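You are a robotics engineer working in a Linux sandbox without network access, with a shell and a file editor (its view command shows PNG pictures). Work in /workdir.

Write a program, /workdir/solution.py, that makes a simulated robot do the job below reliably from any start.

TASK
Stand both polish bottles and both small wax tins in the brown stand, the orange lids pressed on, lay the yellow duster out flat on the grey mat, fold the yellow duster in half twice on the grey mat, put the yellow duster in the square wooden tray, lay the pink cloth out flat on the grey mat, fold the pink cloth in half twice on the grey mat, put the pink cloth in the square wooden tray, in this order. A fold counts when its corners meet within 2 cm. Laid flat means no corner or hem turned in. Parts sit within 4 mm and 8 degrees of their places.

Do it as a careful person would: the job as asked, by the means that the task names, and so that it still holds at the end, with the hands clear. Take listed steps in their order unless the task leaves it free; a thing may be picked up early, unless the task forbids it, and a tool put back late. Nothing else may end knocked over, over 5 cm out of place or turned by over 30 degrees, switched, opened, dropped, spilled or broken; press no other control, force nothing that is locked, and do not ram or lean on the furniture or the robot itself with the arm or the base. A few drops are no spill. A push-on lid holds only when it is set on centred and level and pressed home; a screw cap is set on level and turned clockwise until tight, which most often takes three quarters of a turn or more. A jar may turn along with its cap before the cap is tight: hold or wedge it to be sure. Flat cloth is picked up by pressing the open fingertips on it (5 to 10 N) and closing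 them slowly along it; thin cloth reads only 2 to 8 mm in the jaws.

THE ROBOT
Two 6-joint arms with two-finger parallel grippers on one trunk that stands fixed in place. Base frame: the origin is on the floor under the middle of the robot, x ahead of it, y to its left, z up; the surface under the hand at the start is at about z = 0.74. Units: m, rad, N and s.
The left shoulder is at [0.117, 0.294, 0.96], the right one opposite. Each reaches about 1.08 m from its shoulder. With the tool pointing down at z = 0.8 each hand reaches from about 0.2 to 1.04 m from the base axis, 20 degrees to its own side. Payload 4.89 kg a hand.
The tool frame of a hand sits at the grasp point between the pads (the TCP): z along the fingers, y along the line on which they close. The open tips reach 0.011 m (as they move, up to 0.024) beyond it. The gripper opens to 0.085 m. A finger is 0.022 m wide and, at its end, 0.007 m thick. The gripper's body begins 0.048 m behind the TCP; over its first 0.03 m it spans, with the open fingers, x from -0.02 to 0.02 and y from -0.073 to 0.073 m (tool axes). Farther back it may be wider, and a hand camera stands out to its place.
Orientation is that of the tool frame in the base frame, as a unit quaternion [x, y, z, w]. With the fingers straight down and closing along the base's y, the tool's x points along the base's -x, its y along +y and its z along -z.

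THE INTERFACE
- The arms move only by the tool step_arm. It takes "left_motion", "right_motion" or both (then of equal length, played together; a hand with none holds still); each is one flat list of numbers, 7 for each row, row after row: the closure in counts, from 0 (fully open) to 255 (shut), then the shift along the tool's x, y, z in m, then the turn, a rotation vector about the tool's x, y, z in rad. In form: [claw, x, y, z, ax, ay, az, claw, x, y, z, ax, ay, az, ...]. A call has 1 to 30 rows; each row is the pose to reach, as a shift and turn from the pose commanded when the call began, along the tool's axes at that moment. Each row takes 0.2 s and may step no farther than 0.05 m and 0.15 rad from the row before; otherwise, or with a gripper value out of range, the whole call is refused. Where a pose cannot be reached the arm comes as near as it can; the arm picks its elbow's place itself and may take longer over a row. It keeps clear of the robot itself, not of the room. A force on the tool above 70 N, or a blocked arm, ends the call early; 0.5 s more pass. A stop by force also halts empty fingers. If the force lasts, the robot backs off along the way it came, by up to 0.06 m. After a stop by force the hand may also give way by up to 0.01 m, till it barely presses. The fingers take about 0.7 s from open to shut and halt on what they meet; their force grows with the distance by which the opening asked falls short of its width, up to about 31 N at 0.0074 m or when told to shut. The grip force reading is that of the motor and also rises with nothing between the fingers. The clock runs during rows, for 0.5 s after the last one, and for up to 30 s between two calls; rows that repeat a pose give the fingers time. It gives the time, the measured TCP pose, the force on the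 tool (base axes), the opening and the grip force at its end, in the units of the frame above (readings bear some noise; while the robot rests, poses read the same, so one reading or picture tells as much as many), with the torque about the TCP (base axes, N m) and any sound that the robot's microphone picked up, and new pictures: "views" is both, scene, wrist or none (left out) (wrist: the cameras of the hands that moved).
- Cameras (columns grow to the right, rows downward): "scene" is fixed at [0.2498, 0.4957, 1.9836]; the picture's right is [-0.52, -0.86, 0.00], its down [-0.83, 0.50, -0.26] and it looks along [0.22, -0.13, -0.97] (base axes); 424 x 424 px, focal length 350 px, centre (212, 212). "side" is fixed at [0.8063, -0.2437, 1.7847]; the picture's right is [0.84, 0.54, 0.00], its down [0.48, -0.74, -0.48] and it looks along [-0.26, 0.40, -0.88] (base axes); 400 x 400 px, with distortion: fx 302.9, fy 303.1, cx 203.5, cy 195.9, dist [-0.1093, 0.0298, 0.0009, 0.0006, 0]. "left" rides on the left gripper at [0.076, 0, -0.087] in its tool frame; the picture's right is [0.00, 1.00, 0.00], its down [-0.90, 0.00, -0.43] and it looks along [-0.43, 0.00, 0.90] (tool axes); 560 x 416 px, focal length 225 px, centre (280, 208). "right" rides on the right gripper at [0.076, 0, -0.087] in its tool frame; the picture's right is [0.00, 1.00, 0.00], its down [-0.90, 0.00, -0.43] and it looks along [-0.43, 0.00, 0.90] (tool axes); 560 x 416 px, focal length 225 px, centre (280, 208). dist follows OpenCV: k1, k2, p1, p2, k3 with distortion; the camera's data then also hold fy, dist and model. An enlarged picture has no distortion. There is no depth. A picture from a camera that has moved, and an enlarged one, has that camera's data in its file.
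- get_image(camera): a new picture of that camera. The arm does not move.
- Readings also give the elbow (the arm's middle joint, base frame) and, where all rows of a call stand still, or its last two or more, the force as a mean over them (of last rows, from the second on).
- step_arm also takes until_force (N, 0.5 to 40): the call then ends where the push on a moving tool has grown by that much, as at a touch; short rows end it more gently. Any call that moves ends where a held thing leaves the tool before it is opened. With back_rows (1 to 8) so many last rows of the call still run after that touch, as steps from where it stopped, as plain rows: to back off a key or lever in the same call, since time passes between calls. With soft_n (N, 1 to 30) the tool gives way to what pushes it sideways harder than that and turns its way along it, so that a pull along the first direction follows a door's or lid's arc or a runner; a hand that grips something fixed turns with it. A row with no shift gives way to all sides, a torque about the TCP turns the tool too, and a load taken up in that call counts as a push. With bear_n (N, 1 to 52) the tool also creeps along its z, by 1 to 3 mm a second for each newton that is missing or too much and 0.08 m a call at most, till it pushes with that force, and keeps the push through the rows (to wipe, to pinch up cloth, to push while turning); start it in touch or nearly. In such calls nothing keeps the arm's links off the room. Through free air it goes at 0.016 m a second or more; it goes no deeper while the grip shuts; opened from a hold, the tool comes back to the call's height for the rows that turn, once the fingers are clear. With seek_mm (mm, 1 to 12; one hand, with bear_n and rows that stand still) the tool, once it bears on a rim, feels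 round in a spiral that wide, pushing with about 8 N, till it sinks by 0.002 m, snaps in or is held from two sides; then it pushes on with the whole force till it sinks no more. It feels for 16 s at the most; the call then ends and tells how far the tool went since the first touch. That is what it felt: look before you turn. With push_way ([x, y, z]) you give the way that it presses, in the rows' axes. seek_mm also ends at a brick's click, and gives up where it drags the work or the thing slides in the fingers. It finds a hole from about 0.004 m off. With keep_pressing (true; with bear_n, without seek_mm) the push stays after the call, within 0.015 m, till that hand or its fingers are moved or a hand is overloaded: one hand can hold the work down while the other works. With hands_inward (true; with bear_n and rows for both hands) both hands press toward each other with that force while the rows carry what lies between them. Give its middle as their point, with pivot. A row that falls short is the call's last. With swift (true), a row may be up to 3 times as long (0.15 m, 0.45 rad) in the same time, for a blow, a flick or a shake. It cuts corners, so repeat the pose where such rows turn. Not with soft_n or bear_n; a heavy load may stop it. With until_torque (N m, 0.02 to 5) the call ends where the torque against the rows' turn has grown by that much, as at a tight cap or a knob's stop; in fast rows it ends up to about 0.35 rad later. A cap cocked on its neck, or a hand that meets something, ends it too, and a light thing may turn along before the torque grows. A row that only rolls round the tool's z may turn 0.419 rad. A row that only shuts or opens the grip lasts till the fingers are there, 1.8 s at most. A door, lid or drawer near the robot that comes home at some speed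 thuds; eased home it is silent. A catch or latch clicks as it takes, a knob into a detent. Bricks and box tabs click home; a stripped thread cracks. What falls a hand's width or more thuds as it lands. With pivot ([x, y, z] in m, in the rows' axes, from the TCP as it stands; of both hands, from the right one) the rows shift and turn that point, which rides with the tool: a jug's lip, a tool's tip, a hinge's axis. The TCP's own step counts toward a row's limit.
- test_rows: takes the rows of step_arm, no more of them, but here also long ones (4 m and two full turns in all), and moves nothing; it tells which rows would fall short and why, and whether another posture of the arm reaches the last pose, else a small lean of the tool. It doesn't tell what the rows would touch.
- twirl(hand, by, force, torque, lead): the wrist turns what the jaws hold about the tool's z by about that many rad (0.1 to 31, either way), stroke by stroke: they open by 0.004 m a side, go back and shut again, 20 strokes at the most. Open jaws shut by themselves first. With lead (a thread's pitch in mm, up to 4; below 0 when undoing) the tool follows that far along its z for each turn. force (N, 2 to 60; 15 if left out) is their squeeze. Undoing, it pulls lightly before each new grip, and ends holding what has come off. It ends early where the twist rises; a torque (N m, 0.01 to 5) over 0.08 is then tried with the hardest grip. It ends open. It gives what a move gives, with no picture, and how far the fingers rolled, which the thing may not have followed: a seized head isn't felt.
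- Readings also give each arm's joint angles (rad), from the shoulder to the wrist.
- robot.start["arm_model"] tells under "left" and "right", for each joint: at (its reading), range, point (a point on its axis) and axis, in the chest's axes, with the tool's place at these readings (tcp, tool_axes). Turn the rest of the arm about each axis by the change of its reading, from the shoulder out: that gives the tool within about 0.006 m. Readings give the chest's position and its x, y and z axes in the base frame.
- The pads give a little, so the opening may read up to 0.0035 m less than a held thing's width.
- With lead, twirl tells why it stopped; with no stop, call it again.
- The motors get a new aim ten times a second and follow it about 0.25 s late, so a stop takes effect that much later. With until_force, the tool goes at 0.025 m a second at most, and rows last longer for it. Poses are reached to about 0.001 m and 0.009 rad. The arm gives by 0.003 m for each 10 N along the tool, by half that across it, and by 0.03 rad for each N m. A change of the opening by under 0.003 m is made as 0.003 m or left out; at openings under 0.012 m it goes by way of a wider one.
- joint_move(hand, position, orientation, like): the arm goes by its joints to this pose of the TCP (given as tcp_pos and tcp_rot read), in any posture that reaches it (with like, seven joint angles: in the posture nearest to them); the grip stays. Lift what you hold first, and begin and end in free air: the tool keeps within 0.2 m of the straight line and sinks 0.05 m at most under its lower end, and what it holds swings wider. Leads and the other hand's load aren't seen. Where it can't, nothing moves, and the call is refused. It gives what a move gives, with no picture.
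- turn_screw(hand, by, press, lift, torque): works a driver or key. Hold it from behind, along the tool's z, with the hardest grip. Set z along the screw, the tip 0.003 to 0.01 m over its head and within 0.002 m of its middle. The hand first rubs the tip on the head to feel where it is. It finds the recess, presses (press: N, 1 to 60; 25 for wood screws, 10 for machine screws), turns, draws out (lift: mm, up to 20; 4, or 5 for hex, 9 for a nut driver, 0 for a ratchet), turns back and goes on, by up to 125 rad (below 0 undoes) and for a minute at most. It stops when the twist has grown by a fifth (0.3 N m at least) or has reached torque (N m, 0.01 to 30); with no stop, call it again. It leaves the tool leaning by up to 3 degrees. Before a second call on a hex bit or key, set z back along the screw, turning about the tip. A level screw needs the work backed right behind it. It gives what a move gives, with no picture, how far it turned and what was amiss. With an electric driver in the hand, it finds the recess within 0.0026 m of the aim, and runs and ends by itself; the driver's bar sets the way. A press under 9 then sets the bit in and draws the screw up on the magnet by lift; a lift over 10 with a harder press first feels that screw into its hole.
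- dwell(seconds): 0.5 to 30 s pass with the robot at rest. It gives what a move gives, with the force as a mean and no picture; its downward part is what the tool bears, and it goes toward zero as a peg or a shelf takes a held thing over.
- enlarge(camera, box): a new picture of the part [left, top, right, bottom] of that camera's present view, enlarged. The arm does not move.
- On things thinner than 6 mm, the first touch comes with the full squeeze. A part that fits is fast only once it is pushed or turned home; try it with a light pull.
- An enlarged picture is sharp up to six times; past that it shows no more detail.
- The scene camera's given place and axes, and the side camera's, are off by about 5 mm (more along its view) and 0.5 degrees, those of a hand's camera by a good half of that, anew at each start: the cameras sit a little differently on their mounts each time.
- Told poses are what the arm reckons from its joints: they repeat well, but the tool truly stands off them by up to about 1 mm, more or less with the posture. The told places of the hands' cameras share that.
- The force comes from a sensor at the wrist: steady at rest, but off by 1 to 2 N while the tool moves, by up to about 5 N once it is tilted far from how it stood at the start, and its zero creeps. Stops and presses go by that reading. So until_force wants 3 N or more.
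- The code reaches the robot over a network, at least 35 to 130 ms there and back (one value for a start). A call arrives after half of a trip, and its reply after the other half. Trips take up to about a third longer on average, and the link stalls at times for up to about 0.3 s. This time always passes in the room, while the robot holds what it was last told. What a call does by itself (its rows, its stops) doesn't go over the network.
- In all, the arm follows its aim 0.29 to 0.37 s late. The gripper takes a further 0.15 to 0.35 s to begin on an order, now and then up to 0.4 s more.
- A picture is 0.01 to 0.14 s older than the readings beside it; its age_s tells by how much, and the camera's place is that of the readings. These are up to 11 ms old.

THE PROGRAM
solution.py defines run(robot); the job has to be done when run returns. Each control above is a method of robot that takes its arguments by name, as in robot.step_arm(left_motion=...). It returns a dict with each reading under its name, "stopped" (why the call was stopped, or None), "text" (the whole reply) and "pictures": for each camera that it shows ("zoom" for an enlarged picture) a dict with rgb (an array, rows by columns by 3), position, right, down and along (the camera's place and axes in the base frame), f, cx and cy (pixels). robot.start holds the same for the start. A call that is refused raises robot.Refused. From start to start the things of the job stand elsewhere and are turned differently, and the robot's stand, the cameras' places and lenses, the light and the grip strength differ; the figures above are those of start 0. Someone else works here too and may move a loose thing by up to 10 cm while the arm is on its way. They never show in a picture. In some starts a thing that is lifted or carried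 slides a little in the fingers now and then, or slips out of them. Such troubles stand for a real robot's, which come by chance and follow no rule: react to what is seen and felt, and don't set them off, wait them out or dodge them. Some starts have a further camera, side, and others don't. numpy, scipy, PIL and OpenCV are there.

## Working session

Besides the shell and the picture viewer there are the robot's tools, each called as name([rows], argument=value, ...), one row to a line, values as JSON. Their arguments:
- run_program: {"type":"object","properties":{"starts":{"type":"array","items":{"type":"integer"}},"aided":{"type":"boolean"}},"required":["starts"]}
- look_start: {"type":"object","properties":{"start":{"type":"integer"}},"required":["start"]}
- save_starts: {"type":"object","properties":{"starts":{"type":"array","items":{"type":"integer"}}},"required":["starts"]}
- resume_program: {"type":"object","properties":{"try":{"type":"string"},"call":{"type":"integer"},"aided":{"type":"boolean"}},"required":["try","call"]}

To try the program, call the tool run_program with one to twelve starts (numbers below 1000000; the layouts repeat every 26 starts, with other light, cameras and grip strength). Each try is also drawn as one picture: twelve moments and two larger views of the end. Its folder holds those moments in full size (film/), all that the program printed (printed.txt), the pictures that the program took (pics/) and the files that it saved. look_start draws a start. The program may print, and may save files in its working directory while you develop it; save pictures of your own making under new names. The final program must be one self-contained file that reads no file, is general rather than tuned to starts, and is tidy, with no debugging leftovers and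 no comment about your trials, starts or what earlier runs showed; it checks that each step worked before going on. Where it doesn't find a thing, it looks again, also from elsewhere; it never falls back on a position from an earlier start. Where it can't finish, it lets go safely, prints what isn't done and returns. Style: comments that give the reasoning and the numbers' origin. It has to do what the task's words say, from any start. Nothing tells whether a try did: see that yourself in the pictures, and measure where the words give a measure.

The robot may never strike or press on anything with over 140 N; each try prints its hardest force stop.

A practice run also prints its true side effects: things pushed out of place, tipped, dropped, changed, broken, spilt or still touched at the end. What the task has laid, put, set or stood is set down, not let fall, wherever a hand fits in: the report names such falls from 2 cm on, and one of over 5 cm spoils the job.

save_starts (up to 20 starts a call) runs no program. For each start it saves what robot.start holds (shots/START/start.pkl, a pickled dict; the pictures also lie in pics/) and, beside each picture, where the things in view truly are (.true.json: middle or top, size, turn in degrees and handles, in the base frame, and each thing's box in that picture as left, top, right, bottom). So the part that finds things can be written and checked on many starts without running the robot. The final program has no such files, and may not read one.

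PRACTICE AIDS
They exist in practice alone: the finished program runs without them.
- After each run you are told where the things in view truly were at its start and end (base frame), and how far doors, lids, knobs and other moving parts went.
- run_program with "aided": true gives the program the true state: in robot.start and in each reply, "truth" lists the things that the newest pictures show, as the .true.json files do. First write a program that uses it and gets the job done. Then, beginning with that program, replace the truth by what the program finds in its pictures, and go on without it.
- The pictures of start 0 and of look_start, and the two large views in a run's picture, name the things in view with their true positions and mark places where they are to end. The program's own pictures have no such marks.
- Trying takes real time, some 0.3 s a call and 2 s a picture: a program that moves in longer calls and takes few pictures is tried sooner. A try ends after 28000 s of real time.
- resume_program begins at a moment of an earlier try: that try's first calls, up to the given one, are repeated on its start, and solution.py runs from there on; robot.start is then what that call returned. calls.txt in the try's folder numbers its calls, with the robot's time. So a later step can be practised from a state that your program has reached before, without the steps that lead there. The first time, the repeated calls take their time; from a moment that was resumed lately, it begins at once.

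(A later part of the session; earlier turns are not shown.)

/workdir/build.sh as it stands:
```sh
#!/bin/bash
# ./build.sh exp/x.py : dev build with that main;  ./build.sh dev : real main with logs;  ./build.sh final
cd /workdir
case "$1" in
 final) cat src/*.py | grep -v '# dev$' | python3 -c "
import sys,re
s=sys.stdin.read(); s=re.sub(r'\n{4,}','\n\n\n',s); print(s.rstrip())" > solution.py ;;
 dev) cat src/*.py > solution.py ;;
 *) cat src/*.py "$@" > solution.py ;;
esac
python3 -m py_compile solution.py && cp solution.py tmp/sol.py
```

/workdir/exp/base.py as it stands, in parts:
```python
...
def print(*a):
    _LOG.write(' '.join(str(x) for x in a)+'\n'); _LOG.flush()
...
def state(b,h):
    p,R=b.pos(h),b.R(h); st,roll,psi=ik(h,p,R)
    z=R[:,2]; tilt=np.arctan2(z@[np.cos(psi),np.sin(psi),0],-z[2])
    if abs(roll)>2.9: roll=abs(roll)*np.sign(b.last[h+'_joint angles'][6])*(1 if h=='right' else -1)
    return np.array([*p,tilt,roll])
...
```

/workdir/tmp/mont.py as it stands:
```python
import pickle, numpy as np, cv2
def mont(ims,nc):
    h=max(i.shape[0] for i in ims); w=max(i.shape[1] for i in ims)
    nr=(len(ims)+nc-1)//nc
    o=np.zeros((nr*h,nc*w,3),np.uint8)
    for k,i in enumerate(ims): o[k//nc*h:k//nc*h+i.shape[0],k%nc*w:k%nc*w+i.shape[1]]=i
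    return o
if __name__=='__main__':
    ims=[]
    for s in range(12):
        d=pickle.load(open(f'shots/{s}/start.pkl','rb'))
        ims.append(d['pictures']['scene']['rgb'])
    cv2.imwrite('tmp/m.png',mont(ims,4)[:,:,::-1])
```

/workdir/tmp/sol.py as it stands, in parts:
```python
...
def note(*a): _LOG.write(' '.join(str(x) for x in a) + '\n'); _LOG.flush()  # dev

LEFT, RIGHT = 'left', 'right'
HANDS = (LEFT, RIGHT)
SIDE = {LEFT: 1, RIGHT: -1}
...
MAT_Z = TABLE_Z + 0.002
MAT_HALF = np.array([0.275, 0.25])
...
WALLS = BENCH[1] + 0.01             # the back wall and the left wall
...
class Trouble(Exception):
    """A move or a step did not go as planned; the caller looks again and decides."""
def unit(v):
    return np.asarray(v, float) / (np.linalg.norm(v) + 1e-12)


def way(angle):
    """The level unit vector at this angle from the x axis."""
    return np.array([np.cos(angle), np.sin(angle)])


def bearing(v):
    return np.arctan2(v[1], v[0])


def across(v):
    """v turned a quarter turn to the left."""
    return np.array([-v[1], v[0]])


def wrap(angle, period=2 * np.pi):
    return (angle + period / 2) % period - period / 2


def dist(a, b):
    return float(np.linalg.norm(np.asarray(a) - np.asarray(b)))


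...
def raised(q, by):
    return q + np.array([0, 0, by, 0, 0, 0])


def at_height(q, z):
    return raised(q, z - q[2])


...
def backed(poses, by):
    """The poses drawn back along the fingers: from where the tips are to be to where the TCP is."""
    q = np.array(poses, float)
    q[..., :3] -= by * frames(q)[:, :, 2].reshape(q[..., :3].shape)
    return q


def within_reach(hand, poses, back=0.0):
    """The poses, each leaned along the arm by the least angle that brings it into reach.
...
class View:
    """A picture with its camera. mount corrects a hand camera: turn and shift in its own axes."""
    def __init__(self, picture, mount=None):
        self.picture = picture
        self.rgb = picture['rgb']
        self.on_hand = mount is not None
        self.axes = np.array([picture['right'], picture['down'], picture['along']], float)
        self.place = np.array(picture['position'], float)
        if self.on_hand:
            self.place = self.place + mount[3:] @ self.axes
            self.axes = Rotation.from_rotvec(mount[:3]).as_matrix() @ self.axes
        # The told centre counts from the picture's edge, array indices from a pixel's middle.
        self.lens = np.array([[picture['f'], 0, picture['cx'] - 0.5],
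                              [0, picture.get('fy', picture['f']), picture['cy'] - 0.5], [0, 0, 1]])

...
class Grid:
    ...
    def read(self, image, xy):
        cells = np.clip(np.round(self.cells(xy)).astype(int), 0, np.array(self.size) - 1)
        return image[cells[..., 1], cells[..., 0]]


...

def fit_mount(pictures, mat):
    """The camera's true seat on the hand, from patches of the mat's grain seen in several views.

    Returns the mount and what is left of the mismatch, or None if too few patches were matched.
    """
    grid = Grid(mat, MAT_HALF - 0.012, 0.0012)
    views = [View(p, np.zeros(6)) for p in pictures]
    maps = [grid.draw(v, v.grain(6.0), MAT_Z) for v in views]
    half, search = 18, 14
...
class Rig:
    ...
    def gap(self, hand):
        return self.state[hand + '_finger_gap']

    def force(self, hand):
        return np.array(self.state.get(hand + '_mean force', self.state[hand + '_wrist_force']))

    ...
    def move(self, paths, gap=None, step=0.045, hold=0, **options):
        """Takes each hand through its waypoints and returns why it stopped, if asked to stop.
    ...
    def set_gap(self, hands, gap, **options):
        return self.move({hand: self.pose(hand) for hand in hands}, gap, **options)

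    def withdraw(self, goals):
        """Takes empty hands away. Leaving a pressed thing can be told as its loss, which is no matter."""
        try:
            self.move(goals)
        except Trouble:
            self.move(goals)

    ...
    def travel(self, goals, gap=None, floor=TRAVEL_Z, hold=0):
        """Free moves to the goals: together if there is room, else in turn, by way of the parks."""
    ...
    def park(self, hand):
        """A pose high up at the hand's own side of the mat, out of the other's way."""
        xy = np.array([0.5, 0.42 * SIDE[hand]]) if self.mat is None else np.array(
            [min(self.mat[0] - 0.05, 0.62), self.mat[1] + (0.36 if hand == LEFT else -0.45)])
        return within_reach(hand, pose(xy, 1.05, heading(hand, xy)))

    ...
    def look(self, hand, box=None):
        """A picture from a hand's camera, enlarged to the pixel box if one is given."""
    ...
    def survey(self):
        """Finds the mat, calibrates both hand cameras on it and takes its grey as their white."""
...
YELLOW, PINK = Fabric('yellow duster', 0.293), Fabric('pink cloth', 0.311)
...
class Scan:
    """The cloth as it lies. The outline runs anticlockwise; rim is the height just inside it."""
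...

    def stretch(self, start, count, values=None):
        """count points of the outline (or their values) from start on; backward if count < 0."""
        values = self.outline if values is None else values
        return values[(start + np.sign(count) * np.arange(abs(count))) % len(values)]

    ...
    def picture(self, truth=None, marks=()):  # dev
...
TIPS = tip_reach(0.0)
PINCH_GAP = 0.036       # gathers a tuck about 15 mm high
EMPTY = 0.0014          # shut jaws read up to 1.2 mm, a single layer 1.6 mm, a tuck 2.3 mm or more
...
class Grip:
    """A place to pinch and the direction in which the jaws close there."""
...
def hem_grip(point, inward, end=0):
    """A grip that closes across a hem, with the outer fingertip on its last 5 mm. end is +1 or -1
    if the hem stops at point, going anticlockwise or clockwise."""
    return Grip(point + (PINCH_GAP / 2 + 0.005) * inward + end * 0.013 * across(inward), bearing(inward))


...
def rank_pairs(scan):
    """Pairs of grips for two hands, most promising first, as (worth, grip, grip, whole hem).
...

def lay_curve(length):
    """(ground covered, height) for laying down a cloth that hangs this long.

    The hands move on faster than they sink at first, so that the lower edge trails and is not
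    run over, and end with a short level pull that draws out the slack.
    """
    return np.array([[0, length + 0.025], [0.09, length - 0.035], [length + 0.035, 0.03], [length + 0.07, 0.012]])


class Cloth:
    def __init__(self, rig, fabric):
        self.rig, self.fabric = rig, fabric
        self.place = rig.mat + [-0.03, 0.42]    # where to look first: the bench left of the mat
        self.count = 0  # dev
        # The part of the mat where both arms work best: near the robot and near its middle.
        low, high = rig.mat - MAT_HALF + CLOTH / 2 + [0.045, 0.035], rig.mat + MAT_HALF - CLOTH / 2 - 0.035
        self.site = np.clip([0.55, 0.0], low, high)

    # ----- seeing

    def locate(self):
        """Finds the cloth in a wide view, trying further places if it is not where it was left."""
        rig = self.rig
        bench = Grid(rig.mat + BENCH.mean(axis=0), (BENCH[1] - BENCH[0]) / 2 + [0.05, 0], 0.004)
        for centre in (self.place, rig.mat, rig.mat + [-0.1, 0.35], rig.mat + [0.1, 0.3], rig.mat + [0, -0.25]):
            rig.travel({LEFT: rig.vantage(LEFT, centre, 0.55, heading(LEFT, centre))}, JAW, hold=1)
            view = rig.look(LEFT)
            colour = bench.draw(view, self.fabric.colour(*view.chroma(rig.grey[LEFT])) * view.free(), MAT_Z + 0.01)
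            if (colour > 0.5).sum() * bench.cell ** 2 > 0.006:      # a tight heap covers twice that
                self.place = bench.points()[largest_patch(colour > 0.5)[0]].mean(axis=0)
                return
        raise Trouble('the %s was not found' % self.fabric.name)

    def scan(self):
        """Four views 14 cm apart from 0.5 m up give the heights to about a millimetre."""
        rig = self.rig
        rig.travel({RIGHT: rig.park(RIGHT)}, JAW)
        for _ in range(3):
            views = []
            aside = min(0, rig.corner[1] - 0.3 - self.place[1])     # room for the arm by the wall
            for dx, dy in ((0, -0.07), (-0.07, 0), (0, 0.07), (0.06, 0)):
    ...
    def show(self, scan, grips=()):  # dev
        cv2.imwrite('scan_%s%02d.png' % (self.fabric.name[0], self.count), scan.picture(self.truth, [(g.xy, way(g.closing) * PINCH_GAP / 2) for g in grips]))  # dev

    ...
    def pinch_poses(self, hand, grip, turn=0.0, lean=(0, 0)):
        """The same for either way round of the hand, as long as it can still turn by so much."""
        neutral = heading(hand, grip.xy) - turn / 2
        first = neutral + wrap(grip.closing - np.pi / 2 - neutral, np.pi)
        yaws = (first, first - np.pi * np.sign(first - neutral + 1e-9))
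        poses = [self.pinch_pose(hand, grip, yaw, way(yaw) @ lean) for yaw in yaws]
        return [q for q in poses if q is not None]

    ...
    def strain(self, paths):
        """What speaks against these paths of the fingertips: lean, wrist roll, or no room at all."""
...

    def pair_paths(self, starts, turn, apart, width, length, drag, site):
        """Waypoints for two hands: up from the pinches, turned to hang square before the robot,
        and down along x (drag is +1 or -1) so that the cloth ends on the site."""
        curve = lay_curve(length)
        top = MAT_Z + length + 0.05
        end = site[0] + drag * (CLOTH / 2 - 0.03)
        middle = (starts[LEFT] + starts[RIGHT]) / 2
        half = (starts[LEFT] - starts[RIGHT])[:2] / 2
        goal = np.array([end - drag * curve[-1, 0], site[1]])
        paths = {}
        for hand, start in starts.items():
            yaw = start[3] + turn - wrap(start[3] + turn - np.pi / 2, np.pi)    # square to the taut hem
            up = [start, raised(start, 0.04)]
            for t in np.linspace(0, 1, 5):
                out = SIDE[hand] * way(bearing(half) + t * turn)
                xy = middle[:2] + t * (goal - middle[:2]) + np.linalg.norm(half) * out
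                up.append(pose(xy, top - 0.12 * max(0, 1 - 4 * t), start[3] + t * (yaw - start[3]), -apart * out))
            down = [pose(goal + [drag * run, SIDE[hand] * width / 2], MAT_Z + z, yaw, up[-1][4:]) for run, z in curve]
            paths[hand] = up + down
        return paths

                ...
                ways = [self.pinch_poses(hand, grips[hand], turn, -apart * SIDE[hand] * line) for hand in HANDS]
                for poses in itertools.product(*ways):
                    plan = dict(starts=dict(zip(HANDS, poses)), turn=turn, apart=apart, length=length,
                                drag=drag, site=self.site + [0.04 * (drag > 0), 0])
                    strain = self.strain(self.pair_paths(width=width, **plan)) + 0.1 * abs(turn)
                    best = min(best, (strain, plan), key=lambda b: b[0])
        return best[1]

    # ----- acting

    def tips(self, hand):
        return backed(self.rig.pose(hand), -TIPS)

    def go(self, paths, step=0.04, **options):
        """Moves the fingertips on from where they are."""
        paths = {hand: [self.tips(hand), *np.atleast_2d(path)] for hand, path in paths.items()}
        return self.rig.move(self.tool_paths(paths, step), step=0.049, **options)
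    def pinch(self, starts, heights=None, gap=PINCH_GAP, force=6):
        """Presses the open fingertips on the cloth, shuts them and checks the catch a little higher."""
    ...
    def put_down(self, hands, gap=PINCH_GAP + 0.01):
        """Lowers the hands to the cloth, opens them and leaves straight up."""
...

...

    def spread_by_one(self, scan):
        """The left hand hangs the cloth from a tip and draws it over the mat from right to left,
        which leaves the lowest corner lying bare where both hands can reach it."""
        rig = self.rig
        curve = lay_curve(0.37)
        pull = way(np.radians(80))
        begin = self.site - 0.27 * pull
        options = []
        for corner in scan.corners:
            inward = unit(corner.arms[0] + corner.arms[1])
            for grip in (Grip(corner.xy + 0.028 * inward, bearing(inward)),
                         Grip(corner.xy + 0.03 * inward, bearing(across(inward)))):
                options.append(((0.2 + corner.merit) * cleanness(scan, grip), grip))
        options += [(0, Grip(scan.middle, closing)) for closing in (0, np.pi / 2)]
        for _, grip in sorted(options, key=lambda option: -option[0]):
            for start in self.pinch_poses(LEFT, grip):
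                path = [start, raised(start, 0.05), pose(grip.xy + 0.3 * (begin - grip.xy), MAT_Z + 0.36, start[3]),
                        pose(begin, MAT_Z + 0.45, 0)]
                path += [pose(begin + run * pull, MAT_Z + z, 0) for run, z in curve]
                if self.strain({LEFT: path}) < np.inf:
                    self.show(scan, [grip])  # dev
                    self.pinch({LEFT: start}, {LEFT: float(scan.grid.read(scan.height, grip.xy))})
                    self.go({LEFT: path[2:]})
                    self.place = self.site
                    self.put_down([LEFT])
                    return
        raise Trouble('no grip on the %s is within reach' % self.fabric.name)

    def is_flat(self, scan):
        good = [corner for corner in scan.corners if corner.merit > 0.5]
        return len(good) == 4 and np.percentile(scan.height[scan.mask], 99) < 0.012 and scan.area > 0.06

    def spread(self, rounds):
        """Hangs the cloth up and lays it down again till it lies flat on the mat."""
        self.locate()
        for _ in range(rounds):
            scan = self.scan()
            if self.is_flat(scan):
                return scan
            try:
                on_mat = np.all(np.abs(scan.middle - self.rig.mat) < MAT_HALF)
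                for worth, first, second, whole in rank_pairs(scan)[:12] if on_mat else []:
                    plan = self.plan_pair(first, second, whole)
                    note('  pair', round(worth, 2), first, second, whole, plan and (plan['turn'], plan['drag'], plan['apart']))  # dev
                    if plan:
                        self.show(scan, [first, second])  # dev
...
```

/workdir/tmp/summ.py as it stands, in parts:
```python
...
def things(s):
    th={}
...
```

```bash
cd /workdir && python3 - <<'EOF'
s=open('src/60_cloth.py').read()
old=s[s.index("def lay_curve("):s.index("class Cloth:")]
new='''def lay_curve(length):
    """(ground covered, height) for laying down a cloth that hangs this long.

    The hands move on faster than they sink at first, so that the lower edge trails and is not
    run over, and end with a short level pull that draws out the slack.
    """
    return np.array([[0, length + 0.02], [0.3 * length, 0.88 * length], [length + 0.03, 0.035], [length + 0.06, 0.03]])


@dataclass
class Hang:
    """A plan to lift a cloth with two hands and lay it down again."""
    starts: dict        # the fingertips' poses at the pinches
    turn: float         # how far the cloth is turned in the air
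    apart: float        # how far each hand leans away from the other
    length: float       # how far the cloth hangs down
    pull: np.ndarray    # the way that the hands go as they lay it down
    end: np.ndarray     # where the middle between them stops

    def outward(self, hand, t=1.0):
        return SIDE[hand] * way(bearing(self.starts[LEFT] - self.starts[RIGHT]) + t * self.turn)

    def yaw(self, hand):
        """The hand's yaw in the air: square to the taut line between the hands."""
        yaw = self.starts[hand][3] + self.turn
        return yaw - wrap(yaw - bearing(self.pull), np.pi / 2)

    def rise(self, hand):
        start = self.starts[hand]
        here = (self.starts[LEFT] + self.starts[RIGHT])[:2] / 2
        there = self.end - lay_curve(self.length)[-1, 0] * self.pull
        path = []
        for t in np.linspace(0, 1, 5):
            out = self.outward(hand, t)
            z = MAT_Z + 0.04 + self.length * (1 if t else 0.65)
            path.append(pose(here + t * (there - here) + dist(start[:2], here) * out, z,
                             start[3] + t * (self.yaw(hand) - start[3]), -self.apart * out))
        return path

    def descent(self, hand, width):
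        curve, out = lay_curve(self.length), self.outward(hand)
        return [pose(self.end + (run - curve[-1, 0]) * self.pull + width / 2 * out, MAT_Z + z,
                     self.yaw(hand), -self.apart * out) for run, z in curve]


'''
s=s.replace(old,new)
old=s[s.index("    def pair_paths("):s.index("    # ----- acting")]
new='''    def plan_hang(self, grips, length, width, layouts):
        """The easiest way to give two grips to the hands and lay the cloth down in one of the
        layouts (turn, pull, end), or None."""
        best = (np.inf, None)
        for (turn, pull, end), order in itertools.product(layouts, (grips, grips[::-1])):
            line = unit(order[0].xy - order[1].xy)
            if abs(turn) > 2.2 or min(line[1], way(bearing(line) + turn)[1]) < -0.75:   # crossed arms
                continue
            for apart in (0, 0.2, 0.3, 0.4):
                ways = [self.pinch_poses(hand, grip, turn, -apart * SIDE[hand] * line) for hand, grip in zip(HANDS, order)]
                for poses in itertools.product(*ways) if 2 * apart < best[0] else ():
                    hang = Hang(dict(zip(HANDS, poses)), turn, apart, length, pull, end)
                    paths = {hand: [hang.starts[hand], *hang.rise(hand), *hang.descent(hand, width)] for hand in HANDS}
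                    best = min(best, (self.strain(paths) + 0.1 * abs(turn), hang), key=lambda b: b[0])
        return best[1]

    def plan_pair(self, first, second, whole, flip=False):
        """For grips on a hem, with the cloth to the left of the line from the first to the second."""
        side = self.fabric.side
        body = bearing(across(second.xy - first.xy))
        layouts = [(wrap(bearing(pull if flip else -pull) - body), pull, self.site + [0.04 * (pull[0] > 0), 0] + (side / 2 - 0.04) * pull)
                   for pull in (way(0), way(np.pi))]
        return self.plan_hang((first, second), side if whole else side + 0.05, side - 0.03 if whole else dist(first.xy, second.xy), layouts)

'''
s=s.replace(old,new)
old=s[s.index("    def stretch(self"):s.index("    def spread_by_one(")]
new='''    def check_hold(self, hands):
        if any(self.rig.gap(hand) < EMPTY for hand in hands):
            raise Trouble('the cloth has slipped out')

    def stretch(self, most):
        """Draws the hands apart till the cloth between them is taut; returns their distance."""
        tips = {hand: self.tips(hand) for hand in HANDS}
        line = tips[LEFT][:2] - tips[RIGHT][:2]
        more = (most - np.linalg.norm(line)) / 2
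        if more > 0.002:
            self.go({hand: q + np.r_[SIDE[hand] * more * unit(line), 0, 0, 0, 0] for hand, q in tips.items()}, 0.003, until_force=3)
        width = dist(self.tips(LEFT)[:2], self.tips(RIGHT)[:2])
        note('  stretch', self.rig.state['time'], np.linalg.norm(line), width, [(self.rig.force(h), self.rig.gap(h)) for h in HANDS])  # dev
        self.check_hold(HANDS)
        return width

    def hang(self, plan, most, gap=PINCH_GAP):
        """Lifts the cloth, draws it out to so wide at most, and lays it down but for the held edge."""
        self.pinch(plan.starts, gap=gap)
        self.go({hand: plan.rise(hand) for hand in HANDS})
        width = self.stretch(most)
        self.go({hand: plan.descent(hand, width - 0.003) for hand in HANDS}, 0.035)
        self.place = plan.end - 0.4 * plan.length * plan.pull

'''
s=s.replace(old,new)
old=s[s.index("    def is_flat("):]
new='''    def is_flat(self, scan):
        """Four sharp, low corners at a full side from each other, with low hems between them."""
        return all(min(hem.merits) > 0.3 and hem.length > self.fabric.side - 0.013 and hem.bow < 0.013
                   and np.percentile(hem.rim, 92) < 0.0062 for hem in scan.hems())

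    def open_up(self, scan):
        on_mat = np.all(np.abs(scan.middle - self.rig.mat) < MAT_HALF)
        for worth, first, second, whole in rank_pairs(scan)[:12] if on_mat else []:
            plan = self.plan_pair(first, second, whole)
            if plan:
                note('  pair', round(worth, 2), whole, plan.turn, plan.pull, plan.apart)  # dev
                self.show(scan, [first, second])  # dev
                self.hang(plan, self.fabric.side - 0.022)
                self.put_down(HANDS)
                return
        self.spread_by_one(scan)
'''
s=s.replace(old,new)
open('src/60_cloth.py','w').write(s)
EOF
cat > exp/c2.py <<'EOF'


class X(Cloth):
    def shift(self, plan, steps, **options):
        """steps: (forward, outward, height, gap or None, lean forward)"""
        base = {h: self.tips(h) for h in HANDS}
        paths = {}
        for h in HANDS:
            paths[h] = []
            for f, o, z, g, lean in steps:
                q = base[h].copy()
                q[:2] += f * plan.pull + o * plan.outward(h)
                if z is not None: q[2] = MAT_Z + z + 0.011 * np.sin(plan.apart)
                q[4:] += lean * plan.pull
                q = within_reach(h, q, TIPS)
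                paths[h].append(q if g is None else np.r_[q, g])
        return self.rig.move(paths, options.pop('step', 0.02), **options)

    def touch(self, hands, force=3):
        rig = self.rig
        rig.move({h: backed(at_height(self.tips(h), MAT_Z - 0.004), TIPS) for h in hands}, step=0.004, until_force=3.5)
        rig.move({h: rig.pose(h) for h in hands}, hold=1, bear_n=force)

    def peek(self):
        self.rig.look(LEFT, [130, 100, 430, 330])

    def final_lay(self, scan, v):
        hems = scan.hems()
        order = sorted(hems, key=lambda h: np.percentile(h.rim, 90) * 100 + h.bow * 30 - min(h.merits) - 0.1 * abs(h.along[1]))
        for hem in order:
            a, b = hem.ends
            if v == 2:
                grips = [Grip(a + 0.013 * hem.inward + 0.024 * hem.along, bearing(hem.along)), Grip(b + 0.013 * hem.inward - 0.024 * hem.along, bearing(hem.along))]
            else:
                grips = [hem_grip(a, hem.inward, -1), hem_grip(b, hem.inward, 1)]
                if v == 3:
                    for g in grips: g.xy = g.xy - 0.012 * hem.inward
            plan = self.plan_pair(*grips, True, flip=v == 1)
            if plan: break
        else:
            raise Trouble('no plan')
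        self.show(scan, grips)
        note('LAY', v, plan.turn, plan.pull, plan.apart)
        self.hang(plan, self.fabric.side - (0.024 if v != 2 else 0.08))
        self.peek()
        if v == 0:
            self.shift(plan, [(-0.012, 0, 0.012, None, 0), (-0.02, 0, 0.006, None, 0)])
            self.touch(HANDS)
            self.shift(plan, [(0.01, 0, None, 0.02, 0), (0.02, 0, None, 0.036, 0), (0.04, 0, None, 0.036, 0)], bear_n=3, step=0.01)
        elif v == 1:
            self.shift(plan, [(0.012, 0, 0.006, None, 0)])
            self.rig.set_gap(HANDS, 0.02)
            self.peek()
            self.shift(plan, [(0.055, 0, 0.006, None, 0)], step=0.01)
        elif v == 2:
            self.shift(plan, [(0.015, 0, 0.008, None, 0)])
            self.touch(HANDS)
            self.shift(plan, [(0, 0.01, None, 0.02, 0), (0, 0.02, None, 0.04, 0)], bear_n=3, step=0.01)
        elif v == 3:
            self.shift(plan, [(0.015, 0, 0.006, None, 0)])
            self.rig.set_gap(HANDS, 0.04)
        elif v == 4:
            self.shift(plan, [(0.0, 0, 0.03, None, 0.6), (0.008, 0, 0.012, None, 0.6)])
            self.peek()
            self.rig.set_gap(HANDS, 0.03)
        self.peek()
        self.rig.withdraw({h: raised(self.rig.pose(h), 0.08) for h in HANDS})

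    def drag(self, scan):
        hems = scan.hems()
        k = int(np.argmax([np.percentile(h.rim, 90) + h.bow / 3 for h in hems]))
        hem = hems[(k + 2) % 4]
        a, b = hem.ends
        grips = [Grip(a + 0.015 * hem.inward + 0.045 * hem.along, bearing(hem.along)), Grip(b + 0.015 * hem.inward - 0.045 * hem.along, bearing(hem.along))]
        go = np.r_[-0.06 * hem.inward, 0, 0, 0, 0]
        best = (np.inf, None)
        for order in (grips, grips[::-1]):
            for poses in itertools.product(*(self.pinch_poses(h, g) for h, g in zip(HANDS, order))):
                best = min(best, (self.strain({h: [q, q + go] for h, q in zip(HANDS, poses)}), poses), key=lambda b: b[0])
        if best[1] is None or np.any(np.abs(hem.middle + go[:2] - self.rig.mat) > MAT_HALF + 0.02):
            return False
        note('DRAG', go)
        self.show(scan, grips)
        rig = self.rig
        starts = dict(zip(HANDS, best[1]))
        rig.travel({h: backed(raised(q, 0.04), TIPS) for h, q in starts.items()}, 0.02, floor=0.88)
        self.go({h: raised(q, 0.012) for h, q in starts.items()})
        self.touch(HANDS, 4)
        rig.move({h: rig.pose(h) + go for h in HANDS}, step=0.01, bear_n=4)
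        note('  dragged', [rig.force(h) for h in HANDS])
        rig.withdraw({h: raised(rig.pose(h), 0.08) for h in HANDS})
        self.place = self.place + go[:2]
        return True

    def fold1(self, scan):
        hems = scan.hems()
        side = self.fabric.side
        k = int(abs(hems[1].along[0]) > abs(hems[0].along[0]))
        grips = [Grip(h.middle + 0.014 * h.inward, bearing(h.along)) for h in (hems[k], hems[k + 2])]
        turn = wrap(np.pi / 2 - bearing(grips[0].xy - grips[1].xy), np.pi)
        centre = self.site - [0.02, 0]
        plan = self.plan_hang(grips, side / 2, side - 0.028, [(turn, p, centre + (side / 4 - 0.025) * p) for p in (way(0), way(np.pi))])
        note('FOLD1', plan and (plan.turn, plan.pull, plan.apart))
        if not plan: raise Trouble('no plan')
        self.show(scan, grips)
        self.hang(plan, 0)
        self.shift(plan, [(0.015, 0, 0.008, None, 0)])
        self.peek()
        self.rig.set_gap(HANDS, 0.04)
        self.peek()
        self.rig.withdraw({h: raised(self.rig.pose(h), 0.08) for h in HANDS})
        self.place = centre

    def fold2(self, scan, v):
        hems = scan.hems()
        side = self.fabric.side
        k = int(hems[1].length > hems[0].length)
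        grips = [Grip(h.middle + 0.018 * h.inward, bearing(h.along)) for h in (hems[k], hems[k + 2])]
        line = bearing(grips[0].xy - grips[1].xy)
        centre = self.site - [0.0, 0.02]
        layouts = [(wrap(bearing(p) + np.pi / 2 - line, np.pi), p, centre + (side / 4 - 0.025) * p) for p in (way(np.pi / 2), way(-np.pi / 2), way(0), way(np.pi))]
        plan = self.plan_hang(grips, side / 2, dist(grips[0].xy, grips[1].xy), layouts)
        note('FOLD2', plan and (plan.turn, plan.pull, plan.apart))
        if not plan: raise Trouble('no plan')
        self.show(scan, grips)
        self.hang(plan, 0, gap=(0.04, 0.055)[v])
        self.shift(plan, [(0.015, 0, 0.010, None, 0)])
        self.peek()
        self.rig.set_gap(HANDS, 0.045)
        self.peek()
        self.rig.withdraw({h: raised(self.rig.pose(h), 0.08) for h in HANDS})
        self.place = centre

    def transfer(self, scan, v, tray):
        rig = self.rig
        hems = scan.hems()
        rig.travel({LEFT: rig.park(LEFT)})
        grip = Grip(scan.middle, bearing(hems[v].along))
        start = self.pinch_poses(RIGHT, grip)[0]
        note('TRANSFER', v, start)
        self.show(scan, [grip])
        self.pinch({RIGHT: start}, {RIGHT: 0.01}, gap=0.06, force=8)
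        yaw = start[3] - wrap(start[3], np.pi / 2)
        end = pose(tray, 0.747 + 0.012, yaw)
        self.go({RIGHT: [at_height(start, 0.88)]})
        rig.look(RIGHT); self.robot_pic()
        self.go({RIGHT: [at_height(start, 0.96), at_height(end, 0.96), at_height(end, 0.86)]})
        self.go({RIGHT: [end]}, 0.02)
        rig.move({RIGHT: raised(rig.pose(RIGHT), -0.015)}, step=0.004, until_force=3.5)
        rig.move({RIGHT: [np.r_[rig.pose(RIGHT), g] for g in (0.02, 0.04, 0.06)]}, bear_n=4)
        rig.withdraw({RIGHT: within_reach(RIGHT, raised(rig.pose(RIGHT), 0.2))})
        rig.look(RIGHT)
        note('TRAY', [t for t in rig.truth if t['name'] == self.fabric.name])

    def robot_pic(self):
        self.rig.robot.get_image(camera='side' if 'side' in self.rig.robot.start['pictures'] else 'scene')


def run(robot):
    rig = Rig(robot)
    h = int(round(robot.start['pictures']['scene']['position'][0] * 1e4))
    rng = np.random.default_rng(h)
    rig.survey()
    pickle.dump((rig.mount, rig.grey, rig.mat), open('rig.pkl', 'wb'))
    c = X(rig, YELLOW if h % 2 else PINK)
    variants = list(rng.permutation(5)) * 4
    c.locate()
    last, lays = None, 0
    for n in range(12):
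        try:
            scan = c.scan()
            open_ = scan.area > 0.78 * c.fabric.side ** 2
            flat = open_ and c.is_flat(scan)
            if open_:
                note('  hems', flat, [(round(x.length, 3), round(x.bow, 3), round(np.percentile(x.rim, 92), 4), np.round(x.merits, 1)) for x in scan.hems()])
            if flat and (lays >= 3 or n >= 8) or n == 11:
                break
            if not open_:
                c.open_up(scan); last = 'open'
            elif not flat and last != 'drag' and rng.random() < 0.5 and c.drag(scan):
                last = 'drag'
            else:
                last = 'lay'; lays += 1
                c.final_lay(scan, int(variants.pop()))
        except Trouble as e:
            note('TROUBLE', e)
            c.put_down([hand for hand in HANDS if rig.opening[hand] < 0.01] or [LEFT])
    try:
        if open_:
            c.fold1(scan)
            scan = c.scan()
            c.fold2(scan, int(rng.integers(2)))
            scan = c.scan()
            c.transfer(scan, int(rng.integers(2)), rig.mat + [0.18, -0.415])
    except Trouble as e:
        note('FAILED', e)
    note('end', rig.state['time'], time.time() - _T0)
EOF
./build.sh exp/c2.py && cat > tmp/t9.py <<'EOF'
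import sys,pickle,time,glob; sys.path.insert(0,'tmp')
from sol import *
from mont import mont
from summ import things
class FR(Rig):
    def __init__(s,mat): s.mat=mat; s.corner=mat+WALLS
    def pose(s,h): return s.park(h)
out=[]
for f in ['013_start0/scan_p04','013_start1/scan_p05','013_start2/scan_y03','013_start19/scan_y06']:
    d=pickle.load(open(f'runs/{f}.pkl','rb')); fab=YELLOW if d['name'][0]=='y' else PINK
    sc=Scan([View(p,d['mount']) for p in d['views']],d['grey'],fab,d['centre'],0.26)
    print([(round(x.length, 3), round(x.bow, 3), round(np.percentile(x.rim, 92), 4), np.round(x.merits, 1)) for x in sc.hems()])
    out.append(sc.picture()[:520])
cv2.imwrite('tmp/m.png',mont(out,4))
for s in (0,2,4,6,7,19):
    mat=np.array([k[1] for k in things(s) if k[0]=='grey mat'][0][:2]); c=X(FR(mat),PINK); S=0.311; o=c.site
    T=time.time()
    res=[]
    for k in range(4):
        inw=way(k*np.pi/2); al=-across(inw); m=o-inw*S/2
        for flip in (0,1):
            p=c.plan_pair(hem_grip(m-al*S/2,inw,-1),hem_grip(m+al*S/2,inw,1),True,flip); res.append(p and (round(p.turn,1),round(p.pull[0]),p.apart))
    print(s,o,res,time.time()-T)
    g=[Grip(o+[0,d*0.14],0) for d in (1,-1)]; cen=o-[0.02,0]
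    p=c.plan_hang(g,S/2,0.28,[(0,p,cen+0.05*p) for p in (way(0),way(np.pi))]); print('  f1',p and (p.pull,p.apart))
    g=[Grip(cen+[d*0.06,0],np.pi/2) for d in (1,-1)]
    p=c.plan_hang(g,S/2,0.12,[(wrap(bearing(p)+np.pi/2,np.pi),p,o+0.05*p) for p in (way(np.pi / 2), way(-np.pi / 2), way(0), way(np.pi))]); print('  f2',p)
EOF
python3 tmp/t9.py | sed 's/np.float64//g; s/array//g'
```

```text
[(0.284, (0.006), (0.0061), ([0.8, 1. ])), (0.312, (0.005), (0.005), ([1., 1.])), (0.284, (0.015), (0.0046), ([1. , 0.2])), (0.287, (0.036), (0.0201), ([0.2, 0.8]))]
[(0.284, (0.016), (0.0122), ([0.9, 0.5])), (0.307, (0.004), (0.0033), ([0.5, 1. ])), (0.286, (0.004), (0.0049), ([1. , 0.7])), (0.311, (0.007), (0.0069), ([0.7, 0.9]))]
[(0.276, (0.005), (0.0046), ([1. , 0.9])), (0.29, (0.006), (0.0134), ([0.9, 0. ])), (0.26, (0.006), (0.0064), ([0. , 0.1])), (0.289, (0.025), (0.0044), ([0.1, 1. ]))]
[(0.275, (0.012), (0.0142), ([0., 1.])), (0.29, (0.002), (0.004), ([1., 1.])), (0.273, (0.007), (0.0111), ([1., 0.])), (0.268, (0.015), (0.018), ([0., 0.]))]
0 [0.55  0.335] [((0.0), -1, 0), ((0.0), 1, 0), ((1.6), 1, 0), ((-1.6), 1, 0), ((0.0), 1, 0), ((0.0), -1, 0), None, None] 0.45934081077575684
  f1 (([1., 0.]), 0)
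  f2 Hang(starts={'left': ([ 0.59 ,  0.335,  0.742,  0.   , -0.4  , -0.   ]), 'right': ([0.47 , 0.335, 0.742, 0.   , 0.4  , 0.   ])}, turn=(0.0), apart=0.4, length=0.1555, pull=([0., 1.]), end=([0.55 , 0.385]))
2 [0.55  0.435] [((0.0), -1, 0), ((0.0), 1, 0), ((1.6), 1, 0), ((-1.6), 1, 0), ((0.0), 1, 0), ((0.0), -1, 0), None, None] 0.784447193145752
  f1 (([1., 0.]), 0)
  f2 Hang(starts={'left': ([ 0.59 ,  0.435,  0.742, -0.   , -0.4  ,  0.   ]), 'right': ([0.47 , 0.435, 0.742, 0.   , 0.4  , 0.   ])}, turn=(0.0), apart=0.4, length=0.1555, pull=([0., 1.]), end=([0.55 , 0.485]))
4 [0.77 0.  ] [((0.0), -1, 0), ((0.0), 1, 0), ((-1.6), -1, 0.2), ((-1.6), 1, 0), ((0.0), 1, 0), ((0.0), -1, 0), ((1.6), -1, 0.2), ((1.6), 1, 0)] 0.99334716796875
  f1 (([1., 0.]), 0)
  f2 Hang(starts={'left': ([ 0.81  ,  0.    ,  0.742 , -3.1416, -0.18  , -0.    ]), 'right': ([ 0.69 ,  0.   ,  0.742, -0.   ,  0.4  , -0.   ])}, turn=(0.0), apart=0.4, length=0.1555, pull=([0., 1.]), end=([0.77, 0.05]))
6 [0.62  0.335] [((0.0), -1, 0), ((0.0), 1, 0), ((1.6), 1, 0), ((-1.6), 1, 0), ((0.0), 1, 0), ((0.0), -1, 0), None, None] 0.7738170623779297
  f1 (([1., 0.]), 0)
  f2 Hang(starts={'left': ([ 0.66 ,  0.335,  0.742, -0.   , -0.4  ,  0.   ]), 'right': ([0.54 , 0.335, 0.742, 0.   , 0.4  , 0.   ])}, turn=(0.0), apart=0.4, length=0.1555, pull=([0., 1.]), end=([0.62 , 0.385]))
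7 [0.57 0.  ] [((0.0), -1, 0), ((0.0), 1, 0), ((1.6), 1, 0), ((-1.6), 1, 0), ((0.0), 1, 0), ((0.0), -1, 0), ((-1.6), 1, 0), ((1.6), 1, 0)] 0.3045198917388916
  f1 (([1., 0.]), 0)
  f2 Hang(starts={'left': ([ 0.61  ,  0.    ,  0.742 , -3.1416, -0.2   , -0.    ]), 'right': ([0.49 , 0.   , 0.742, 0.   , 0.2  , 0.   ])}, turn=(0.0), apart=0.2, length=0.1555, pull=([0., 1.]), end=([0.57, 0.05]))
19 [0.55  0.285] [None, ((0.0), 1, 0), ((1.6), 1, 0), ((-1.6), 1, 0), ((0.0), 1, 0), None, None, ((1.6), 1, 0)] 0.5447523593902588
  f1 (([1., 0.]), 0)
  f2 Hang(starts={'left': ([0.47 , 0.285, 0.742, 0.   , 0.3  , 0.   ]), 'right': ([ 0.59  ,  0.285 ,  0.742 ,  3.1416, -0.08  ,  0.    ])}, turn=(0.0), apart=0.3, length=0.1555, pull=([0., 1.]), end=([0.55 , 0.335]))
```

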